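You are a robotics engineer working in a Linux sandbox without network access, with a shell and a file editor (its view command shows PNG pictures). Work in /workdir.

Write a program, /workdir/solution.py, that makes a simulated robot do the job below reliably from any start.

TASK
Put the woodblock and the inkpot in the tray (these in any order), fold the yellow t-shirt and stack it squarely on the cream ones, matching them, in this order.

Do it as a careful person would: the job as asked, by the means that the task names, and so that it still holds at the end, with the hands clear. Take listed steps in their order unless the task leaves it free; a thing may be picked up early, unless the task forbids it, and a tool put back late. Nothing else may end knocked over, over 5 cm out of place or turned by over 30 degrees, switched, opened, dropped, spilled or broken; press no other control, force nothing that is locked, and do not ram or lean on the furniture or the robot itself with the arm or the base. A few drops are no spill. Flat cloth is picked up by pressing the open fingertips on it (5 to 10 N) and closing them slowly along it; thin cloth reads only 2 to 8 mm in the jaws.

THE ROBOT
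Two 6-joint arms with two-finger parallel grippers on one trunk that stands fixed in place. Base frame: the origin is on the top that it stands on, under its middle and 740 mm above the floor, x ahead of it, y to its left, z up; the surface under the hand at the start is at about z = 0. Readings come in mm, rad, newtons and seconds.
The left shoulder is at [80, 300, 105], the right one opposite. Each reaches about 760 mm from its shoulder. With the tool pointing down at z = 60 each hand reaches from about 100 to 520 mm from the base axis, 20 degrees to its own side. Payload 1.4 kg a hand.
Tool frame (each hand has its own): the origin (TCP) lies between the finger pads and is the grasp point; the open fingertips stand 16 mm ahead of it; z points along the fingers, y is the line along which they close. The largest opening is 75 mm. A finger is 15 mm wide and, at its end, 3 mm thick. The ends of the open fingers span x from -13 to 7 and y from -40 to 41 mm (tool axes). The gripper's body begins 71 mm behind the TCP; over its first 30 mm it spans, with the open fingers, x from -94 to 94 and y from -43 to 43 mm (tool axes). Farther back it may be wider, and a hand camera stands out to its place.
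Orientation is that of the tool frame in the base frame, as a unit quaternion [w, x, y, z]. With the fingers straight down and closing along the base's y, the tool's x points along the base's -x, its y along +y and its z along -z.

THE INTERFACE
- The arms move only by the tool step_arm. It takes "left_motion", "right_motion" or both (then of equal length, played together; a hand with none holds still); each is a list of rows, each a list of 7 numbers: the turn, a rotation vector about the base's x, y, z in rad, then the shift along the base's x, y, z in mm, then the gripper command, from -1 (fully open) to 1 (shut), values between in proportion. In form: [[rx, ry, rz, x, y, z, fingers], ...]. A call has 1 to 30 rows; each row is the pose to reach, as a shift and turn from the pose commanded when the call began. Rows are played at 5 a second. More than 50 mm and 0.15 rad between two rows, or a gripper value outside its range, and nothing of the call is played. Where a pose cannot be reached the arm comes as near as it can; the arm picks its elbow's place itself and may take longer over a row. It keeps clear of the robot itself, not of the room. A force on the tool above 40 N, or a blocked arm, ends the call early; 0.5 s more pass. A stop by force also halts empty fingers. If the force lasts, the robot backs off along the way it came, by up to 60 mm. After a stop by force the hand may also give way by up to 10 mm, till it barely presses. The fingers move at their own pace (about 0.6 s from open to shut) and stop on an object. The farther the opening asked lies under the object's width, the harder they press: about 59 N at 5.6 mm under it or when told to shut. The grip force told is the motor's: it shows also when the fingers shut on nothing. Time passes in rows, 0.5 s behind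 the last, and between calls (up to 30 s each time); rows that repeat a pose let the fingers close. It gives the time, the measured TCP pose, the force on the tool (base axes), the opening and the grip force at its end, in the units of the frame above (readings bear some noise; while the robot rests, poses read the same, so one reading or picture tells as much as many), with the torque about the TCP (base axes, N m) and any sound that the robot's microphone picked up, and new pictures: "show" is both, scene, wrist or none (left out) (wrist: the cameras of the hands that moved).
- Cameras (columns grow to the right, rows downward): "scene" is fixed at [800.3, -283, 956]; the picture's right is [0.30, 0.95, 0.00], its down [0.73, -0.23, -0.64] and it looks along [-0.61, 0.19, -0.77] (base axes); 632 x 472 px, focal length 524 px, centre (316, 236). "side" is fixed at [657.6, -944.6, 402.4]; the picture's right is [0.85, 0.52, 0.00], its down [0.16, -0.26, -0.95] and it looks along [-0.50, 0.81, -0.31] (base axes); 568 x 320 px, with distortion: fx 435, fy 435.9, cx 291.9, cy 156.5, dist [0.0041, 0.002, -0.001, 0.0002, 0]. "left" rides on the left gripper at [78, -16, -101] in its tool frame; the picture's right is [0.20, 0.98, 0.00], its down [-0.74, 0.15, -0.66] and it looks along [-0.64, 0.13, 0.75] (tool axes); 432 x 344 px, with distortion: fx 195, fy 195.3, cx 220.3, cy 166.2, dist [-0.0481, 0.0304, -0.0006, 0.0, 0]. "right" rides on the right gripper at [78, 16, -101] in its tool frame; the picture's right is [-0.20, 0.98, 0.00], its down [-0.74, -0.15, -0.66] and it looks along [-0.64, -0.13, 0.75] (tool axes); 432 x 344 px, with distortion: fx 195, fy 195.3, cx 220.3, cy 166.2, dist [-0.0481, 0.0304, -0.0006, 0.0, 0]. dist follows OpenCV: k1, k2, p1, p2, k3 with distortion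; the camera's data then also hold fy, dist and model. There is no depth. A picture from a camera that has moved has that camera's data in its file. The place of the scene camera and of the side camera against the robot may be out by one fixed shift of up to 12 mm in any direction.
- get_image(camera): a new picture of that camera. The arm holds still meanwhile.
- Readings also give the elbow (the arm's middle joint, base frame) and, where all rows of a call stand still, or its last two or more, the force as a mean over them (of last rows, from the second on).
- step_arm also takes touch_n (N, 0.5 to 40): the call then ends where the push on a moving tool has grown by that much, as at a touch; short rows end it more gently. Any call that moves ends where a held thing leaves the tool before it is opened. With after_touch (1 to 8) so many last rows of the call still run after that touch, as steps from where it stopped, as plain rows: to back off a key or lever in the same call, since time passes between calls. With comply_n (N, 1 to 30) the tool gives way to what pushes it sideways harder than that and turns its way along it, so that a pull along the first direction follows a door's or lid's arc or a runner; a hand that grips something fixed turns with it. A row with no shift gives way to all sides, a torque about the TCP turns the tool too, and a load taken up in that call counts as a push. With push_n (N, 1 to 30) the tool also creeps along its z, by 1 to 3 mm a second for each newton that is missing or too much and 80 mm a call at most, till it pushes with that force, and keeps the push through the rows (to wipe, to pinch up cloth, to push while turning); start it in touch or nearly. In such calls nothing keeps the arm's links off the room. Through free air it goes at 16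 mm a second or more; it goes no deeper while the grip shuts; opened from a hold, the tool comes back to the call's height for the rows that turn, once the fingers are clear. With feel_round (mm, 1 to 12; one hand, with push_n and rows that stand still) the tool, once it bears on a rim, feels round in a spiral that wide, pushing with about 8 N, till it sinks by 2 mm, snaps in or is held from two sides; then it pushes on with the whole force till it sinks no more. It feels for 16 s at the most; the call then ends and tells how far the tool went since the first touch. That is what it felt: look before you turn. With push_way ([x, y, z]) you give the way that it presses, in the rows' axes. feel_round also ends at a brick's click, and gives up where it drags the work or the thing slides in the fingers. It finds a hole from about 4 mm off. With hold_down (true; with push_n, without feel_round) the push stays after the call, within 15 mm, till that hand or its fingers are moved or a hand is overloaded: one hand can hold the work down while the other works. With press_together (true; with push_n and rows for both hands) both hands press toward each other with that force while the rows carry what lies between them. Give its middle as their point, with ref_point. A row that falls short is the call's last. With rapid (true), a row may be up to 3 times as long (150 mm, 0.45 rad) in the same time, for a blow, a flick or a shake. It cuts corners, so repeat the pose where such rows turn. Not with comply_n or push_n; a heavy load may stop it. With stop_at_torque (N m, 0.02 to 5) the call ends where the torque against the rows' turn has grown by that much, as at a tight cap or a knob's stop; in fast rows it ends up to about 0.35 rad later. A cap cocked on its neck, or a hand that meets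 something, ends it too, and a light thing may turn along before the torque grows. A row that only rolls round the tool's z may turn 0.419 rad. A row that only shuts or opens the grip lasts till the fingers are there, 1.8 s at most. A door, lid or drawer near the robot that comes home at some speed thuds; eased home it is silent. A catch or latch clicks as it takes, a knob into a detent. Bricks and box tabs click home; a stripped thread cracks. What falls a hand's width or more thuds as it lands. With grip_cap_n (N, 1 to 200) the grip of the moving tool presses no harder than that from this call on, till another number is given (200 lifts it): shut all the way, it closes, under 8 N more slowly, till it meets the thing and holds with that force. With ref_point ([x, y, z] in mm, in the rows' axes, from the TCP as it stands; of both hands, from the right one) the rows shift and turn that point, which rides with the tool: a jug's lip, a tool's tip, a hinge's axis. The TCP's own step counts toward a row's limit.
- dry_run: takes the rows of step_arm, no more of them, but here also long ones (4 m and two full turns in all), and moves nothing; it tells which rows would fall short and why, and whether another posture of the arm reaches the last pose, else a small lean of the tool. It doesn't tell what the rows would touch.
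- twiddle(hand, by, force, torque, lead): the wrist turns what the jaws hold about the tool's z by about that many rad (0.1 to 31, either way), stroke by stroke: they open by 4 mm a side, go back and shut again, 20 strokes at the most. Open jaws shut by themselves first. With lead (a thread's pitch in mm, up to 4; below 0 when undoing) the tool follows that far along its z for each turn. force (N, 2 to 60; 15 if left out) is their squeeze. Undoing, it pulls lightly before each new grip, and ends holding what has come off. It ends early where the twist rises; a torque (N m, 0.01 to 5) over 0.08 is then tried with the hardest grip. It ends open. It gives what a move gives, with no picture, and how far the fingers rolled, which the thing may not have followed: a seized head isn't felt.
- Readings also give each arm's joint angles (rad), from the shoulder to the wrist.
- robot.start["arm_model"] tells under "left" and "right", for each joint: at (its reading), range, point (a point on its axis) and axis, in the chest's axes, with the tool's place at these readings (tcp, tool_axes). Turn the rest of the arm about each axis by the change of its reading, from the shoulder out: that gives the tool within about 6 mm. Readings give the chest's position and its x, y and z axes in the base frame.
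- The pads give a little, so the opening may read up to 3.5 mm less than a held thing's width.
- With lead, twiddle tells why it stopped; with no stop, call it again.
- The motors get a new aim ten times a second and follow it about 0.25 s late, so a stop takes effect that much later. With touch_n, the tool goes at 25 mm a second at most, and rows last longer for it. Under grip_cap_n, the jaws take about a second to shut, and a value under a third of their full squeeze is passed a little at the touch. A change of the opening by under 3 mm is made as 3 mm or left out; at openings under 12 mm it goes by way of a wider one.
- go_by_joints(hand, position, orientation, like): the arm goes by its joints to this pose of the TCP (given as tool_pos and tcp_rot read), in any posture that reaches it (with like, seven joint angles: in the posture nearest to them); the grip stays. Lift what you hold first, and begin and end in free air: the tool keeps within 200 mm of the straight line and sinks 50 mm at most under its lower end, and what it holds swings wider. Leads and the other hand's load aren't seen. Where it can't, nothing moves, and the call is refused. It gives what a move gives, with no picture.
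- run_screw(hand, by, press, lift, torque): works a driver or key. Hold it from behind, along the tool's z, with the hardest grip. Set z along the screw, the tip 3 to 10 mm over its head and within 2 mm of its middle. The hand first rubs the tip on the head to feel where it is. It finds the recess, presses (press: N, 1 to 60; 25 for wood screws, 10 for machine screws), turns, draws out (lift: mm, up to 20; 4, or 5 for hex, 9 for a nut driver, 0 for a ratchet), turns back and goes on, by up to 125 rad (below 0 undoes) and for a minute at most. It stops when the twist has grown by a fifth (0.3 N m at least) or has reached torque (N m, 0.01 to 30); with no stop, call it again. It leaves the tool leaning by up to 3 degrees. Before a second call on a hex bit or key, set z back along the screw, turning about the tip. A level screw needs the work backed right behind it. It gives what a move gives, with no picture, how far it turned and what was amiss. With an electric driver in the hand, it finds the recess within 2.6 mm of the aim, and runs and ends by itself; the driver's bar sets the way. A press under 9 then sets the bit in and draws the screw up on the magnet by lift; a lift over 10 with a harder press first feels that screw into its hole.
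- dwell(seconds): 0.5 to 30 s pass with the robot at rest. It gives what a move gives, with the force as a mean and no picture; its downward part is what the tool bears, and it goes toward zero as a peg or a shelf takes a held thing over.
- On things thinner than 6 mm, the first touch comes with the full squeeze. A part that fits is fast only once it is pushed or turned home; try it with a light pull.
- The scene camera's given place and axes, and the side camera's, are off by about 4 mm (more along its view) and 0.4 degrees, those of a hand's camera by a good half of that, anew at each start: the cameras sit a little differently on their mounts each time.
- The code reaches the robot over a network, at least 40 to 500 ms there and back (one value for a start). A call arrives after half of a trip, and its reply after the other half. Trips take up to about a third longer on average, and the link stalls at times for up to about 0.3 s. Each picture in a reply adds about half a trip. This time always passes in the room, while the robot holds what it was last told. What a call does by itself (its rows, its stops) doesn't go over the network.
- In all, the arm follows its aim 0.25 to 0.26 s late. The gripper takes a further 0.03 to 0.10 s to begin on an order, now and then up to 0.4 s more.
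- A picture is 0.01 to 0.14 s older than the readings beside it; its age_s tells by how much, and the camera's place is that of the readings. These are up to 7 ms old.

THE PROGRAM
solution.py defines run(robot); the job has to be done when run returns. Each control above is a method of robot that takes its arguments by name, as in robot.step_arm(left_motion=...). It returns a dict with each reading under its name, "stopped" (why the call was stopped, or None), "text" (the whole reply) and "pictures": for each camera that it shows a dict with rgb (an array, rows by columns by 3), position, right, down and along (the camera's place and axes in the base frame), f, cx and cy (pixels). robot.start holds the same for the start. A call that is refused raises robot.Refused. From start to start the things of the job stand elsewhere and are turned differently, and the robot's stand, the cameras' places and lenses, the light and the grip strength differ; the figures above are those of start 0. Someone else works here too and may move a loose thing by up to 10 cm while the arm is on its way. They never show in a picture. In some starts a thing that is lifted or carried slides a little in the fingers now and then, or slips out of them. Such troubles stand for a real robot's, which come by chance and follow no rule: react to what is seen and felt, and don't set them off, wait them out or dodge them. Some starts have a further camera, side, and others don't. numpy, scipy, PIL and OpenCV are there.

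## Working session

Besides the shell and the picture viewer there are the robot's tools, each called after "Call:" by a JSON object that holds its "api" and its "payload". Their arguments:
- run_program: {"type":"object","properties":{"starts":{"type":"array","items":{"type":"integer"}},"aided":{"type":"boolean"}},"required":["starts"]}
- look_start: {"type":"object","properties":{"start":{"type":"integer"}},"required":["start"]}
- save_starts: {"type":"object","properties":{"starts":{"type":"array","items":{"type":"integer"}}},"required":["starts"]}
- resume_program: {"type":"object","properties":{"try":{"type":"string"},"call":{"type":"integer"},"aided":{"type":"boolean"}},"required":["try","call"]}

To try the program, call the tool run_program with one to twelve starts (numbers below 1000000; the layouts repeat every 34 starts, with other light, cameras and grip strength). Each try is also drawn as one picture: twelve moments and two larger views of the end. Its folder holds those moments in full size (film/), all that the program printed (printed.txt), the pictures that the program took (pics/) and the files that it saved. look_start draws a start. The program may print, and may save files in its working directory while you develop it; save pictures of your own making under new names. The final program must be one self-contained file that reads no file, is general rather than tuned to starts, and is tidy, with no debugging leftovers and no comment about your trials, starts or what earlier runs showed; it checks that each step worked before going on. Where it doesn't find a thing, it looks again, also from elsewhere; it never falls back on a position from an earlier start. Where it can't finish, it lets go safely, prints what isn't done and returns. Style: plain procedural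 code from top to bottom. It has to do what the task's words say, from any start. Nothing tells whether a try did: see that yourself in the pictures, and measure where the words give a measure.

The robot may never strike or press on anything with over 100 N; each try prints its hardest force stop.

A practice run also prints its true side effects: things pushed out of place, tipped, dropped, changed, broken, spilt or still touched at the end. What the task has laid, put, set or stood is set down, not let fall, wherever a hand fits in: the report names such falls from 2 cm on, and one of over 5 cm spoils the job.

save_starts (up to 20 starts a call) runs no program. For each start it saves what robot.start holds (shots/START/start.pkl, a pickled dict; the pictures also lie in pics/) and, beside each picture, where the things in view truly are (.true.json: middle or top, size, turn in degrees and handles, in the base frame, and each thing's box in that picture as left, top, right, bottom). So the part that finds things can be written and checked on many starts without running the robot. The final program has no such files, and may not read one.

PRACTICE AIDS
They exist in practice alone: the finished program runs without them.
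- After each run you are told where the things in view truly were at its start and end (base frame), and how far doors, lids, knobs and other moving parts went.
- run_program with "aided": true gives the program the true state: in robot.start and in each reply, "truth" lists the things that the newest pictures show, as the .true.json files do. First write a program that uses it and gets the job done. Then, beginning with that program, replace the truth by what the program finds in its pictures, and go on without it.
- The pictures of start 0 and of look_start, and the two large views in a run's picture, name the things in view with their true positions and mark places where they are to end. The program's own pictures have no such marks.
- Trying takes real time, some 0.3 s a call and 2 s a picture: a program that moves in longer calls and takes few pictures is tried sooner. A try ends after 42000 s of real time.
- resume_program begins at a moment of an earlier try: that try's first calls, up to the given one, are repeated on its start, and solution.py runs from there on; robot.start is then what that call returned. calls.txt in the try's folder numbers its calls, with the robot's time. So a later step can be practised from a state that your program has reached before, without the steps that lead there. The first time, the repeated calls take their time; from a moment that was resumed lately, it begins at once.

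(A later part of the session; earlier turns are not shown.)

View /workdir/pics/m1.png

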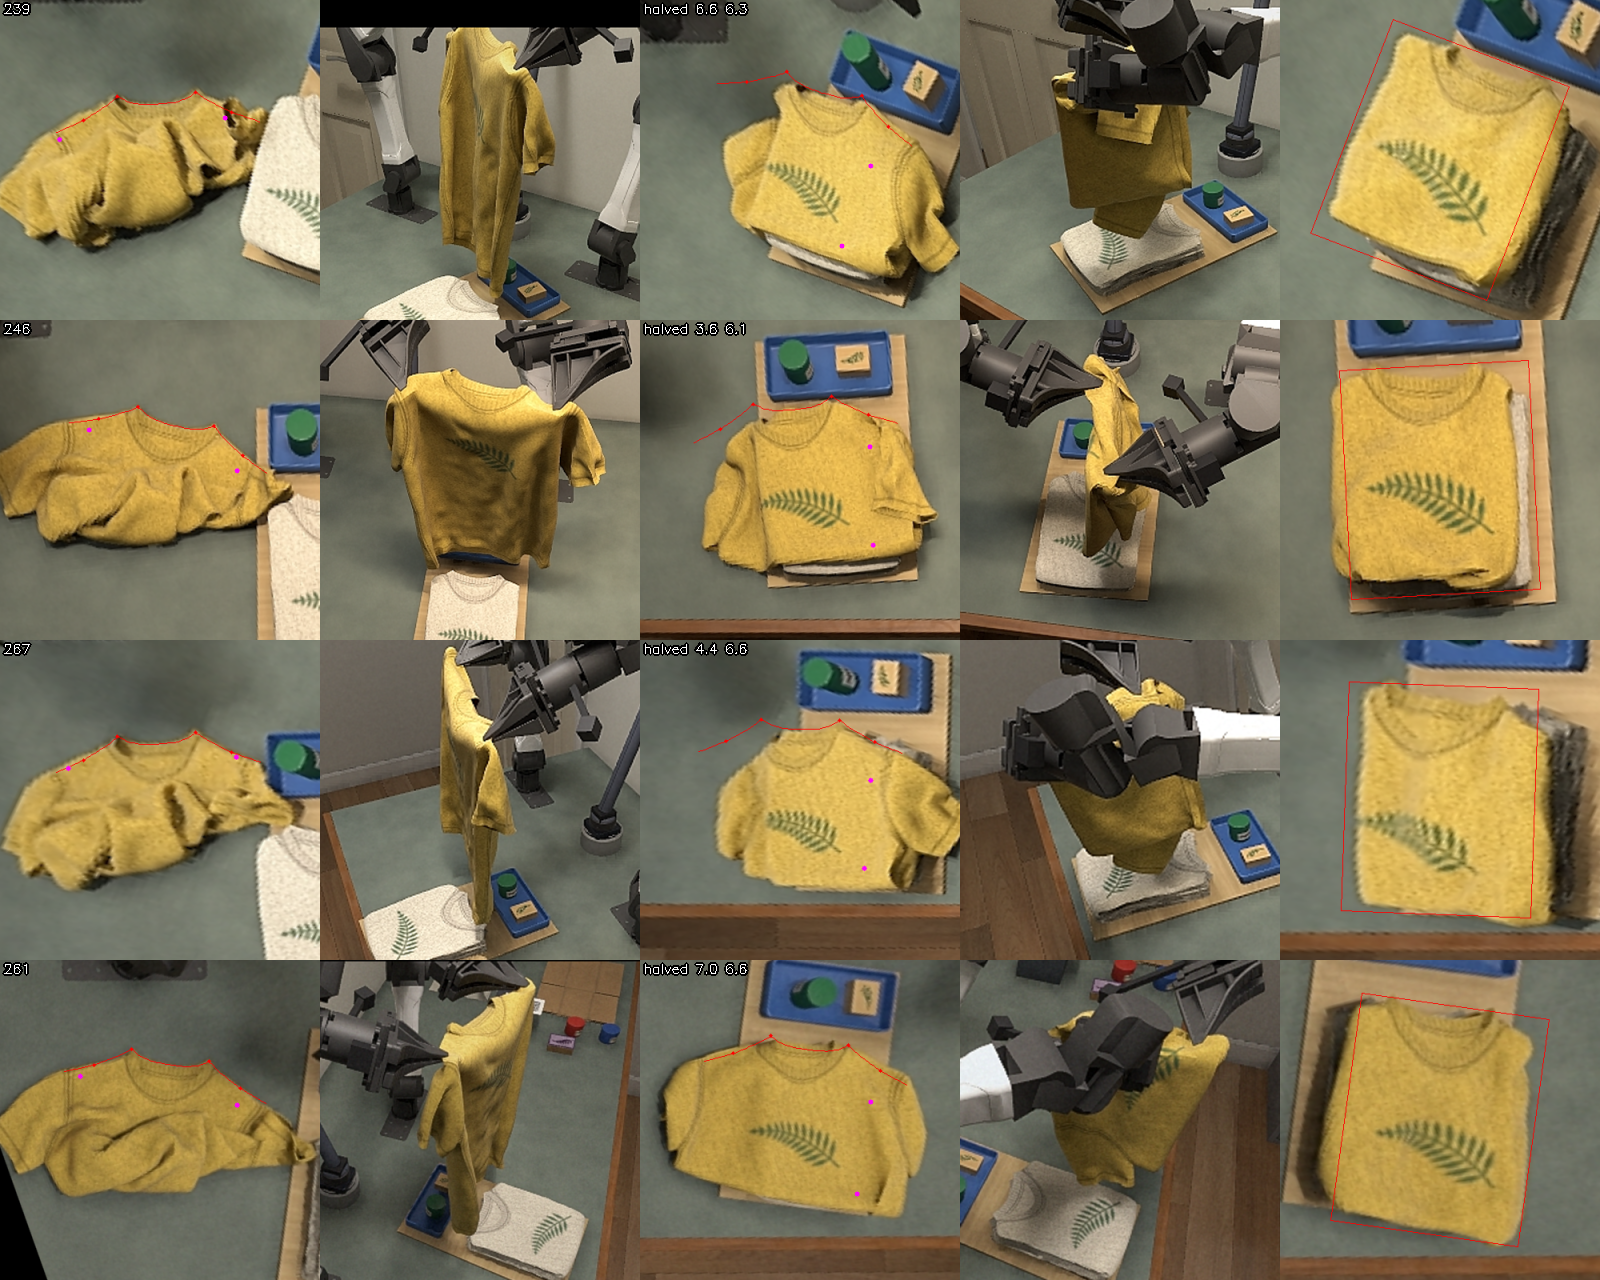

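View /workdir/pics/m2.png

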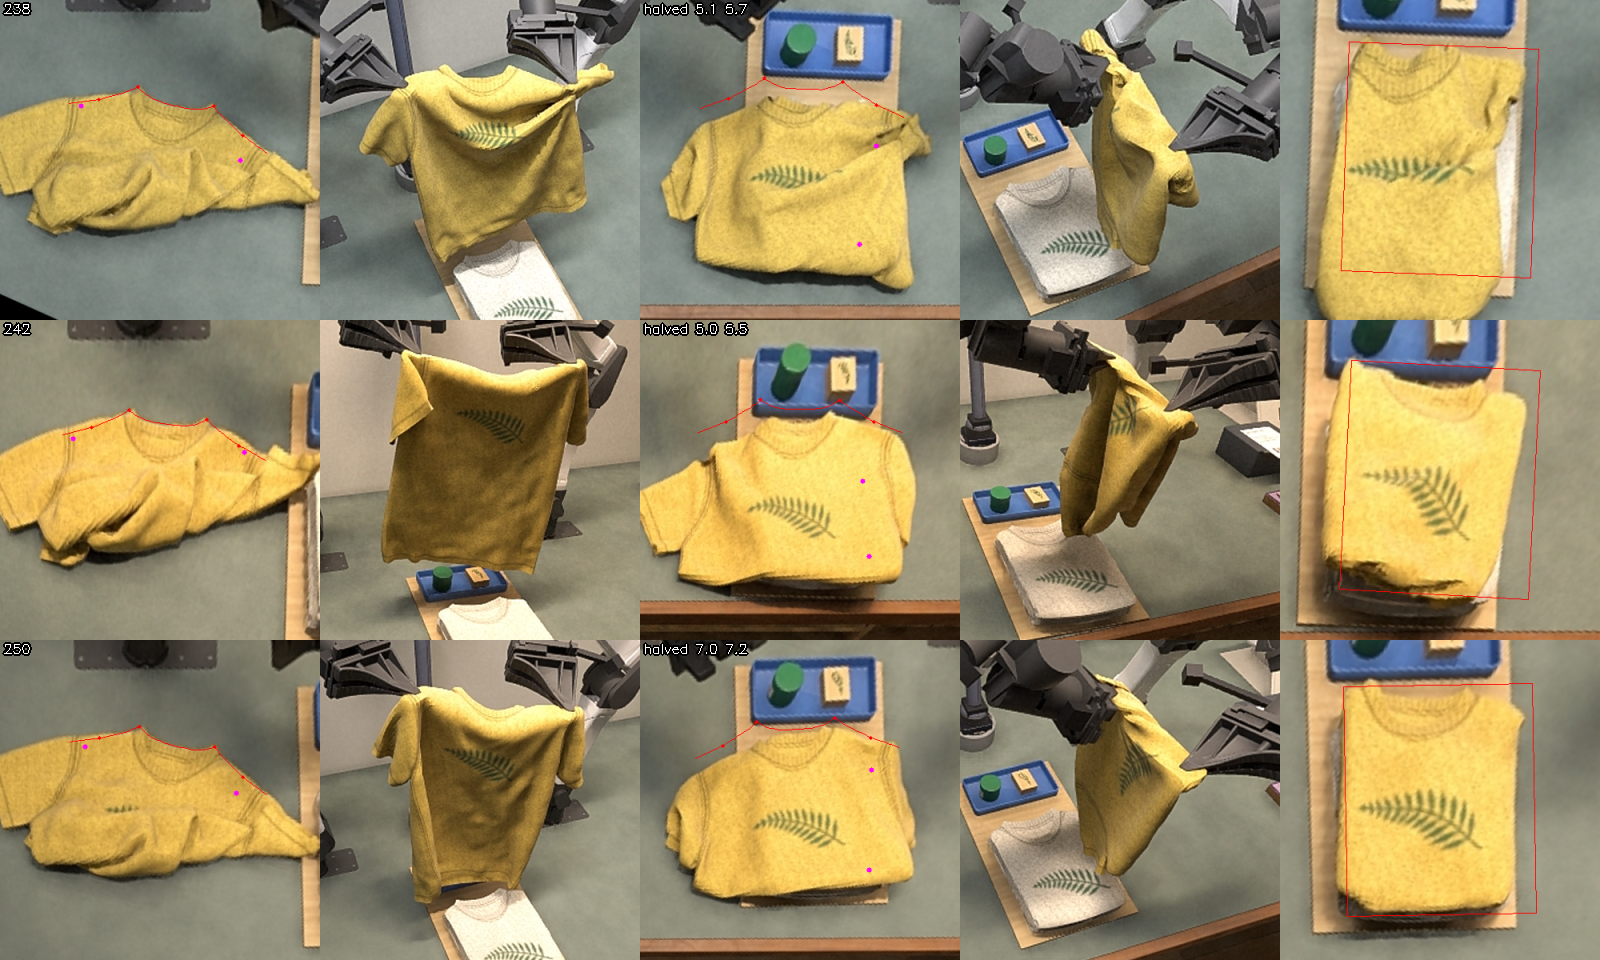

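View /workdir/pics/m.png

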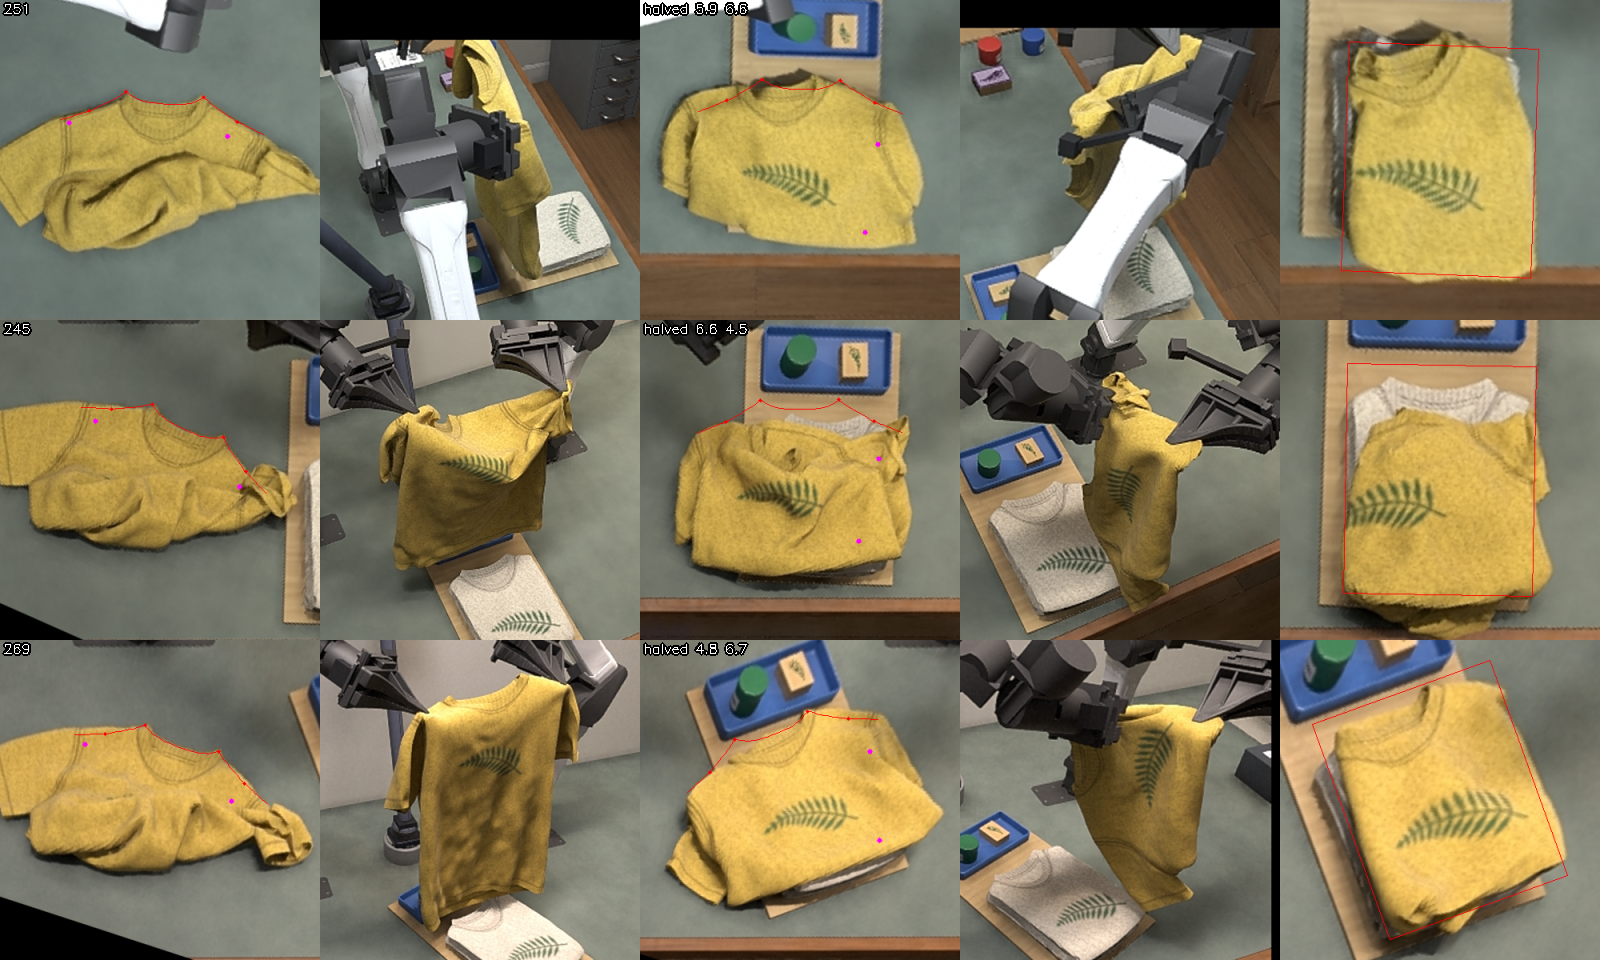

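```bash
cd /workdir; wc -l src/*.py; ls dev
```

```text
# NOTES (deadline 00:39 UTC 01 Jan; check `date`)
## Simulator cost
- run_program: 12 starts run in PARALLEL, ~50 real s per sim s (30 alone); cloth at rest ~6. push_n pinches are very slow (4-13 sim s). Reply is ~1000 tokens/start + prints -> print little, log to log.pkl.
- A row out of reach ends the call with stopped=None (text has 'out of reach'); own IK in dev/kin.py matches readings.
- "arm would meet the robot's body" when right TCP is within ~150 mm of its base (60,-300).
## Layouts (34, shots/N has start.pkl + truth; truths.txt)
- heap has the same shape in all layouts (shift + yaw 142..177 of centre->neck). Heap frame u->neck: sleeve C corner (78,-98), other C corner (118,-27), sleeve D corner (-94,79); truth own C (72,-84), D (-72,61).
- table front edge x=480..580, right edge y=-770..-420; board right edge y=-162..+255 (mostly ~-110), pile y=-27..376, collar of the pile toward the robot. Arm plate x<100,y -400..-200.
- left arm pinch reach r<=640 from (60,300) (tilt<=35-40, camera low), tool-down reach 468.
## Shirt: two-layer tube, body ~325 wide x ~440, sleeves droop, span ~500, fern on front. Target 189x229.
- run 004: right drags C to the left arm, left pinches C, right pinches D, lift+stretch (span 450-490), drag toward robot -> nearly flat, FRONT UP, collar (100 mm) flopped under, sleeve C often twisted. Hanging, front faces +x.
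## Files: dev/kin.py (ik/fk), dev/lib1.py (motion lib), dev/util.py (proj, topview, log, pics), dev/mont.py, dev/fake.py
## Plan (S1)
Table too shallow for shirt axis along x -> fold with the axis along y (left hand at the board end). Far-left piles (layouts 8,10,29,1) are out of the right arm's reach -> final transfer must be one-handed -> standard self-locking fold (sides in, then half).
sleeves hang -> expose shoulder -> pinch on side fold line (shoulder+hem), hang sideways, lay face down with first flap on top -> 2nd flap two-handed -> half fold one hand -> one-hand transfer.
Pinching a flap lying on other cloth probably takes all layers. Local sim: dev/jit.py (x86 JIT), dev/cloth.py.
## Context 2: use 23:42 UTC 31 Dec as the hard deadline.
P8 (primary): A drag C, B sleeve hang+lay, mid-pinch half fold (2 hands, lay away from robot, chest up), pinch on side fold line (collar end + fold end), Z-lay on the pile.
  275 src/a_arms.py
  249 src/b_eyes.py
  129 src/c_hands.py
  103 src/d_things.py
  213 src/e_shirt.py
  102 src/f_run.py
 1071 total
b.sh
b_eyes006.py
bench.txt
bs.py
build.sh
cloth.py
ctx.py
fake.py
fin.py
gaps.py
jit.py
kin.py
lab.py
lib0.py
lib1.py
mont.py
moved.py
notes.py
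p1.py
p13.py
p14.py
p2.py
p_probe006.py
pair.sh
piles.py
probe006.py
r.sh
replay.py
sheet.py
sim.py
spy.py
src008
src010
src011
src012
src014
src015
strip.py
t1.py
t10.py
t11.py
t12.py
t13.py
t14.py
t15.py
t16.py
t17.py
t18.py
t19.py
t2.py
t20.py
t21.py
t22.py
t23.py
t24.py
t25.py
t26.py
t3.py
t4.py
t5.py
t6.py
t7.py
t8.py
t9.py
two.sh
util.py
var.py
var_sight.py
wall.py
wr.py
```

```bash
cd /workdir; cat src/a_arms.py src/c_hands.py
```

```text
from itertools import product

import cv2
import numpy as np
from scipy.spatial.transform import Rotation

# Lengths are in mm and angles in degrees, in the base frame.
HANDS = ("left", "right")
OTHER = {"left": "right", "right": "left"}
BASE = {"left": np.array([60.0, 300.0, 0.0]), "right": np.array([60.0, -300.0, 0.0])}
DOWN = np.diag([-1.0, 1.0, -1.0])
TIP = 16.0
UPPER_ARM, FOREARM, WRIST, KNEE = 264.0, 252.3, 74.1, 0.24
WRIST_TO_TIP = np.array([44.0, 0.0, 166.3 + TIP])
LIMITS = np.array([[-2.58, 2.58], [-1.536, 2.059], [0.035, 3.054],
                   [-1.536, 1.536], [-1.536, 1.536], [-2.059, 2.059]])
# Balls that cover a hand (tool axes, from the fingertips) and their radii; the arm's balls follow.
HAND_BALLS = np.array([[-3, 0, -18], [-24, 0, -56], [-20, -30, -98], [-20, 30, -98], [-68, -30, -98], [-68, 30, -98],
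                       [-44, 0, -145], [-44, 0, -185], [80, 0, -120], [25, 0, -137]], float)
RADII = np.array([18, 34, 30, 30, 30, 30, 36, 42, 22, 16, 42, 44, 36, 36, 58, 66, 36, 36, 46], float)
LEANS, SWAYS = np.arange(-45.0, 106.0, 5.0), np.arange(-75.0, 76.0, 5.0)

now = {}


class Trouble(Exception):
    """A step has failed in a way that trying again has not mended."""


# ---------------------------------------------------------------- geometry

def wrap(angle):
    return (angle + 180.0) % 360.0 - 180.0


def unit(heading):
    return np.array([np.cos(np.radians(heading)), np.sin(np.radians(heading))])


def heading_of(vector):
    return np.degrees(np.arctan2(vector[1], vector[0]))


def placed(frame, along, across):
    """The point so far along a frame's axis and so far to its left; a frame is (x, y, heading)."""
    return np.asarray(frame[:2]) + along * unit(frame[2]) + across * unit(frame[2] + 90)


def in_frame(frame, points):
    return (np.asarray(points)[..., :2] - frame[:2]) @ np.array([unit(frame[2]), unit(frame[2] + 90)]).T


def radial(hand, point):
    return heading_of(np.asarray(point[:2]) - BASE[hand][:2])


def attitude(yaw, lean, sway):
    """Tool axes. The fingers close along yaw + 90, lean toward yaw and sway toward yaw + 90."""
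    lean, sway = np.broadcast_arrays(np.radians(lean), np.radians(sway))
    tilt = Rotation.from_rotvec(np.stack([sway, -lean, 0 * lean], -1).reshape(-1, 3)).as_matrix()
    turn = Rotation.from_rotvec([0, 0, np.radians(yaw)]).as_matrix()
    return (turn @ tilt @ DOWN).reshape(lean.shape + (3, 3))


# ---------------------------------------------------------------- the arms

def tool_axes(hand):
    return Rotation.from_quat(np.roll(now[hand + "_tcp_rot"], -1)).as_matrix()


def tip_of(hand):
    return np.array(now[hand + "_tool_pos"]) + TIP * tool_axes(hand)[:, 2]


def attitude_of(hand):
    """Yaw, lean and sway of a hand as it stands."""
    axes = tool_axes(hand)
    pivot = np.cross([0, 0, -1], axes[:, 2])
    tilt = pivot * np.arccos(np.clip(-axes[2, 2], -1, 1)) / max(np.linalg.norm(pivot), 1e-9)
    yaw = heading_of(-Rotation.from_rotvec(-tilt).apply(axes[:, 0]))
    yaw = radial(hand, tip_of(hand)) + wrap(yaw - radial(hand, tip_of(hand)))
    return yaw, -np.degrees(tilt[:2] @ unit(yaw + 90)), np.degrees(tilt[:2] @ unit(yaw))


def arm_shape(hand, tip, axes):
    """For fingertips at tip with any number of attitudes: the strain of each, and the arm's balls."""
    wrist = tip - axes @ WRIST_TO_TIP - BASE[hand]
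    swing = np.arctan2(wrist[..., 1], wrist[..., 0])
    c, s = np.cos(swing)[..., None], np.sin(swing)[..., None]
    ahead, aside = c * axes[..., 0, :] + s * axes[..., 1, :], c * axes[..., 1, :] - s * axes[..., 0, :]
    pitch = np.arctan2(ahead[..., 2], axes[..., 2, 2])
    pitch = pitch + 2 * np.pi * (pitch < -1)
    r = np.hypot(wrist[..., 0], wrist[..., 1]) - 20 - WRIST * np.sin(pitch)
    z = wrist[..., 2] - 105 - WRIST * np.cos(pitch)
    span = np.hypot(r, z)
    bend = np.arccos(np.clip((span ** 2 - UPPER_ARM ** 2 - FOREARM ** 2) / (2 * UPPER_ARM * FOREARM), -1, 1))
    lift = np.arctan2(r, z) - np.arctan2(FOREARM * np.sin(bend), UPPER_ARM + FOREARM * np.cos(bend))
    joints = np.stack([swing, lift, bend + KNEE, pitch - lift - bend - KNEE, np.arcsin(np.clip(-aside[..., 2], -1, 1)),
                       np.arctan2(aside[..., 0], aside[..., 1])], -1)
    margin = np.minimum(joints - LIMITS[:, 0], LIMITS[:, 1] - joints).min(-1)
    elbow = UPPER_ARM * np.stack([np.sin(lift), np.cos(lift)], -1)
    knee = elbow - 55 * np.stack([np.cos(lift + bend + KNEE), -np.sin(lift + bend + KNEE)], -1)
    end = np.stack([r, z], -1)
    motor = end + np.stack([WRIST * np.sin(pitch) - 64 * np.cos(pitch), WRIST * np.cos(pitch) + 64 * np.sin(pitch)], -1)
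    links = np.stack([motor, end, (2 * end + knee) / 3, (end + 2 * knee) / 3, knee, elbow, elbow * 0.68, elbow * 0.36,
                      elbow * 0], -2) + [20, 105]
    links = np.stack([c * links[..., 0], s * links[..., 0], links[..., 1]], -1) + BASE[hand]
    balls = np.concatenate([tip + np.einsum("...ij,kj->...ki", axes, HAND_BALLS), links], -2)
    own = gap(balls[..., :10, :], RADII[:10], balls[..., -3:, :], RADII[-3:])
    pole = (np.hypot(balls[..., 0], balls[..., 1]) - RADII).min(-1) - 45
    floor = (balls[..., 2:, 2] - RADII[2:]).min(-1) - 45
    strain = (barrier(margin, 0.16, 0.03) + barrier(UPPER_ARM + FOREARM - span, 32, 6) + barrier(own, 45, 20)
              + barrier(pole, 20, 0) + barrier(floor, 15, -25) + barrier(np.hypot(wrist[..., 0], wrist[..., 1]), 100, 30))
    return strain, balls


def barrier(value, easy, hard):
    """A cost that is 0 from easy on, 1 at hard, and grows steeply beyond."""
    excess = np.maximum((easy - value) / (easy - hard), 0)
    return excess ** 2 + 10 * np.maximum(excess - 1, 0)


def gap(balls, radii, others, other_radii):
    square = ((balls ** 2).sum(-1)[..., None] + (others ** 2).sum(-1)[..., None, :]
              - 2 * balls @ np.swapaxes(others, -1, -2))
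    return (np.sqrt(np.maximum(square, 0)) - radii[:, None] - other_radii).min((-1, -2))


def crowding(balls, others):
    return barrier(gap(balls, RADII, others, RADII), 45, 12)


def balls_of(hand):
    return arm_shape(hand, tip_of(hand), tool_axes(hand))[1]


def grip_options(hand, point, yaws, wish=0):
    """Level attitudes at a point for these (yaw, cost), the easiest first: (cost, yaw, lean, balls)."""
    leans = np.arange(-30.0, 46.0, 5.0)
    options = []
    for yaw, cost in yaws:
        costs = cost + ((leans - wish) / 50) ** 2 + ((yaw - radial(hand, point)) / 150) ** 2
        for rise in (35, 0):
            strain, balls = arm_shape(hand, np.add(point, [0, 0, rise]), attitude(yaw, leans, 0))
            costs = costs + strain
        options += zip(costs, [yaw] * len(leans), leans, balls)
    return sorted(options, key=lambda option: option[0])[:80]


def yaws_for(hand, point, closing, slack):
    """The yaws that close the fingers along this heading, or within slack of it, each with its cost."""
    return [(radial(hand, point) + wrap(closing - 90 + half_turn + off - radial(hand, point)), (off / 25) ** 2)
            for half_turn in (0, 180) for off in np.arange(-slack, slack + 1, 5)]


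def best_grips(options):
    """Of each hand's options, those that are easiest together: their cost, the yaws and the leans."""
    lists = list(options.values())
    total = np.array([option[0] for option in lists[0]])
    if len(lists) == 2:
        first, second = (np.array([option[3] for option in each]) for each in lists)
        total = total[:, None] + [option[0] for option in lists[1]] + crowding(first[:, None], second)
    picks = {hand: options[hand][k] for hand, k in zip(options, np.unravel_index(total.argmin(), total.shape))}
    return total.min(), {hand: picks[hand][1] for hand in picks}, {hand: picks[hand][2] for hand in picks}


def easiest_leans(costs, first):
    """The smooth sequence of (lean, sway) from first on that has the least sum of the rows' costs."""
    total = costs[0] + ((LEANS[:, None] - first[0]) ** 2 + (SWAYS - first[1]) ** 2) / 150
    total[(abs(LEANS[:, None] - first[0]) > 18) | (abs(SWAYS - first[1]) > 18)] += 1e4
    steps = np.arange(-3, 4)
    effort = (steps[:, None] ** 2 + steps ** 2).ravel() / 12
    choices = []
    for cost in costs[1:]:
        near = np.lib.stride_tricks.sliding_window_view(np.pad(total, 3, constant_values=1e9), (7, 7))
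        near = near.reshape(total.shape + (49,)) + effort
        choices.append(near.argmin(-1))
        total = near.min(-1) + cost
    cells = [np.unravel_index(total.argmin(), total.shape)]
    for choice in reversed(choices):
        i, j = cells[-1]
        cells.append((i + choice[i, j] // 7 - 3, j + choice[i, j] % 7 - 3))
    return cells[::-1]


def sample_ways(ways, speed):
    """Rows (x, y, z, yaw, opening) through the waypoints, equally many for each hand."""
    rows = {hand: [np.array([*tip_of(hand), attitude_of(hand)[0], now["opening"][hand]])] for hand in ways}
    for k in range(max(len(way) for way in ways.values())):
        goals = {}
        for hand, way in ways.items():
            goals[hand] = rows[hand][-1].copy()
            given = way[min(k, len(way) - 1)]
            goals[hand][:len(given)] = given
        count = max(max(np.linalg.norm(goals[hand][:3] - rows[hand][-1][:3]) / (speed / 5),
                        abs(goals[hand][3] - rows[hand][-1][3]) / 15, 1) for hand in ways)
        for hand in ways:
            rows[hand] += list(np.linspace(rows[hand][-1], goals[hand], int(np.ceil(count - 0.2)) + 1)[1:])
    return {hand: np.array(rows[hand][1:]) for hand in ways}


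def plan(ways, speed, leans):
    """Rows (tip, axes, opening) for each hand, leant so as to reach and to keep clear of the other arm."""
    rows = sample_ways(ways, speed)
    spare = max([np.ceil(max(abs(attitude_of(hand)[1] - lean), abs(attitude_of(hand)[2])) / 15) - len(rows[hand])
                 for hand, lean in leans.items()] + [0])
    axes, costs, balls, chosen = {}, {}, {}, {}
    for hand in ways:
        rows[hand] = np.vstack([rows[hand][:1]] * int(spare) + [rows[hand]])
        wish = ((LEANS[:, None] - leans.get(hand, 0)) ** 2 + SWAYS ** 2) / 90 ** 2
        axes[hand] = np.array([attitude(row[3], LEANS[:, None], SWAYS) for row in rows[hand]])
        strains, balls[hand] = zip(*[arm_shape(hand, row[:3], each) for row, each in zip(rows[hand], axes[hand])])
        costs[hand] = np.array(strains) + wish
        if len(ways) == 2 and not any(now["opening"].values()):
            # Fingers that tilt along the line between the hands twist the cloth that they carry.
            line = unit(heading_of(rows["left"][-1] - rows["right"][-1]))
            costs[hand] += (axes[hand][..., :2, 2] @ line / 0.7) ** 2
        if hand in leans:
            costs[hand][-1] += 1e3 * (wish > 1e-6)
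    count = len(rows[hand])
    taken = {hand: [balls_of(hand)] * count for hand in HANDS if hand not in ways}
    for hand in list(ways) * len(ways):
        crowd = [crowding(mine, others) for mine, others in zip(balls[hand], taken.get(OTHER[hand], []))]
        total = costs[hand] + (np.array(crowd) if crowd else 0)
        chosen[hand] = easiest_leans(total, attitude_of(hand)[1:])
        taken[hand] = [each[cell] for each, cell in zip(balls[hand], chosen[hand])]
        now.setdefault("strain", {})[hand] = [round(float(each[cell]), 1) for each, cell in zip(total, chosen[hand])]
    return {hand: [(row[:3], each[cell], row[4]) for row, each, cell in zip(rows[hand], axes[hand], chosen[hand])]
            for hand in ways}


def play(rows, **options):
    """Runs rows (tip, axes, opening) as shifts from where the hands stand."""
    count = len(next(iter(rows.values())))
    for first in range(0, count, 30):
        call = dict(options)
        if first + 30 < count:
            call.pop("show", None)
        for hand in rows:
            here, facing = np.array(now[hand + "_tool_pos"]), tool_axes(hand)
            motion = [[*Rotation.from_matrix(axes @ facing.T).as_rotvec(), *(tip - TIP * axes[:, 2] - here),
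                       np.clip(1 - opening / 37.5, -1, 1)] for tip, axes, opening in rows[hand][first:first + 30]]
            call[hand + "_motion"] = np.array(motion).tolist()
            now["opening"][hand] = rows[hand][first:first + 30][-1][2]
        if "push_n" not in call and "touch_n" not in call:
            call["rapid"] = True
        now.update({"pictures": {}} | now["robot"].step_arm(**call))
        if now["stopped"] or "out of reach" in now["text"]:
            return


def soften(rows):
    """The rows, with more put in wherever a turn between two of them would be too long for the arm."""
    last = {hand: (tip_of(hand), tool_axes(hand)) for hand in rows}
    result = {hand: [] for hand in rows}
    for step in zip(*rows.values()):
        turns = {hand: Rotation.from_matrix(row[1] @ last[hand][1].T).as_rotvec() for hand, row in zip(rows, step)}
        parts = 1 + int(max(np.linalg.norm(turn) for turn in turns.values()) / 0.44)
        for hand, (tip, axes, opening) in zip(rows, step):
            for share in np.arange(1, parts + 1) / parts:
                result[hand].append((last[hand][0] + share * (tip - last[hand][0]),
                                     Rotation.from_rotvec(share * turns[hand]).as_matrix() @ last[hand][1], opening))
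            last[hand] = (tip, axes)
    return result


def move(ways, speed=350, leans=None, wait=0, **options):
    """Takes the fingertips through waypoints (x, y, z[, yaw[, opening]]); a hand in leans ends level with that lean."""
    for _ in range(2):
        rows = soften(plan(ways, speed, leans or {}))
        play({hand: rows[hand] + rows[hand][-1:] * wait for hand in rows}, **options)
        if "meet the other arm" not in now["text"] or not all(now["opening"].values()):
            return
        play({hand: [(tip_of(hand) + [0, 60 * outward, 25], tool_axes(hand), now["opening"][hand])]
              for hand, outward in zip(HANDS, (1, -1))})


# ---------------------------------------------------------------- moves of the hands

TRAVEL, HOVER = 140.0, 36.0


def here(hand):
    return np.array([*tip_of(hand), attitude_of(hand)[0]])


def holds(hand):
    return now["opening"][hand] == 0 and now[hand + "_grip_width"] > 0.5


def swing(hand, goal, yaw, opening):
    """Waypoints up to the height of travel and round the arm's base to goal."""
    start = here(hand)
    start[2] = max(start[2], TRAVEL)
    polar = [(np.linalg.norm(point[:2] - BASE[hand][:2]), radial(hand, point), point[2], roll - radial(hand, point))
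             for point, roll in ((start, start[3]), (np.asarray(goal), yaw))]
    return [start] + [(*(BASE[hand][:2] + r * unit(heading)), z, heading + roll, opening)
                      for r, heading, z, roll in np.linspace(*polar, 4)[1:]]


def hidden(balls, points):
    """Which of the points an arm hides from the scene camera."""
    rays = points - now["scene"]["position"]
    rays /= np.linalg.norm(rays, axis=1, keepdims=True)
    centres = balls - now["scene"]["position"]
    return ((centres ** 2).sum(1) - (rays @ centres.T) ** 2 < (RADII + 15) ** 2).any(1)


def parking(hand, points):
    """Waypoints to the nearest place where an arm hides least of these points."""
    options = []
    for heading in range(-105, 61, 15) if hand == "right" else range(-30, 61, 15):
        for reach in (220, 380) if heading <= 30 else (220,):
            tip = np.array([*(BASE[hand][:2] + reach * unit(heading)), 170])
            strain, balls = arm_shape(hand, tip, attitude(heading, 10, 0))
            cost = hidden(balls, points).mean() + np.linalg.norm(tip - tip_of(hand)) / 8000
            options.append((cost + strain / 10 + (abs(tip[1]) < 140), heading, *tip))
    _, heading, *tip = min(options)
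    return swing(hand, tip, heading, now["opening"][hand])


def clear_view(frame, length, width, z):
    """The scene camera's picture of a rectangle, taken with the arms out of the way; of two if one will not do."""
    points = at_height([placed(frame, a * length, b * width) for a in np.linspace(-0.5, 0.5, 9)
                        for b in np.linspace(-0.5, 0.5, 9)], z)
    views = []
    while len(views) < 2 and len(points) > 4:
        move({hand: parking(hand, points) for hand in HANDS}, 600, show="scene")
        views.append(look("scene"))
        points = points[hidden(balls_of("left"), points) | hidden(balls_of("right"), points)]
    first, last = views[0], views[-1]
    return first | {key: np.where(first["free"], first[key], last[key]) for key in ("warm", "golden", "bright", "free")}


def let_go(hands, opening=30):
    """Opens the fingers and draws them back and up; a tilted hand rises so that its lower finger does not dig in."""
    rows = {}
    for hand in hands:
        tip, axes, width = tip_of(hand), tool_axes(hand), now[hand + "_grip_width"]
        lift = (opening - width) / 2 * abs(axes[2, 1])
        rows[hand] = [(tip - back * axes[:, 2] + [0, 0, rise + lift], axes, width + share * (opening - width))
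                      for back, rise, share in ((0, 0, 0.6), (0, 0, 1), (12, 3, 1), (25, 20, 1))]
    play(rows, show="wrist")


def giving_way(ways):
    """The ways, and one for the other hand: if it holds cloth, it stays and may tilt; else it steps aside if near."""
    for hand, outward in zip(HANDS, (1, -1)):
        if hand not in ways and holds(hand):
            return ways | {hand: [tip_of(hand)]}
        if hand not in ways:
            edge = max(outward * point[1] for point in ways[OTHER[hand]]) + 260
            if outward * tip_of(hand)[1] < edge:
                return ways | {hand: swing(hand, (290, outward * max(edge + 30, 300), 170), 0, now["opening"][hand])}
    return ways


def hover(points, yaws, z, opening, wish=0):
    """Brings open hands just over their points, each with the easiest of its yaws; returns their leans."""
    _, yaws, leans = best_grips({hand: grip_options(hand, (*points[hand], z), yaws[hand], wish) for hand in points})
    ways = {hand: swing(hand, (*point, 110 + z / 2), yaws[hand], opening) + [(*point, z + HOVER)]
            for hand, point in points.items()}
    move(giving_way(ways), 500, leans, wait=1, show="wrist")
    return leans


def pinch(points, z, leans, opening, widths, force, nudges):
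    """Presses the open fingertips on the cloth and shuts them.

    A hand that holds less or more than widths tries again, shifted by the first or the second of its nudges.
    """
    for tries_left in (2, 1, 0):
        aims = {}
        for hand, point in points.items():
            # A leaning hand slides forward as it presses.
            aim = point - leans[hand] / 4 * unit(here(hand)[3])
            aims[hand] = [(*aim, max(tip_of(hand)[2], z + 25), here(hand)[3], opening), (*aim, z + 7)]
        move(giving_way(aims), 100, {hand: leans[hand] for hand in points}, show="wrist")
        play({hand: [(tip_of(hand), tool_axes(hand), share * opening) for share in (1, 1, 1, 0.6, 0.25, 0)]
              for hand in points}, push_n=force, push_way=[0, 0, -1], show="wrist")
        if now["stopped"]:
            play({hand: [(tip_of(hand), tool_axes(hand), 0)] for hand in points})
        held = {hand: now[hand + "_grip_width"] for hand in points}
        now.setdefault("notes", []).append(("held", held))
        points = {hand: point + nudges[hand][int(held[hand] > widths[1])] for hand, point in points.items()
                  if held[hand] < 1.1 or tries_left and not widths[0] <= held[hand] <= widths[1]}
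        if not points:
            return
        let_go(points, opening)
        force = 10
    raise Trouble("the fingers do not get hold of the shirt")


def carry(ways, speed, **options):
    """Moves hands that hold the shirt, and makes sure that they still do."""
    move(ways, speed, **options)
    if not all(holds(hand) or now["opening"][hand] > 0 for hand in ways):
        raise Trouble("the shirt has slipped out of the fingers")


def together(frame, places, yaws, path):
    """Waypoints for hands at their places in a frame, as that is taken through (along, across, height)."""
    return {hand: [(*placed(frame, along + a, across + b), z, yaws[hand]) for a, b, z in path]
            for hand, (along, across) in places.items()}
```

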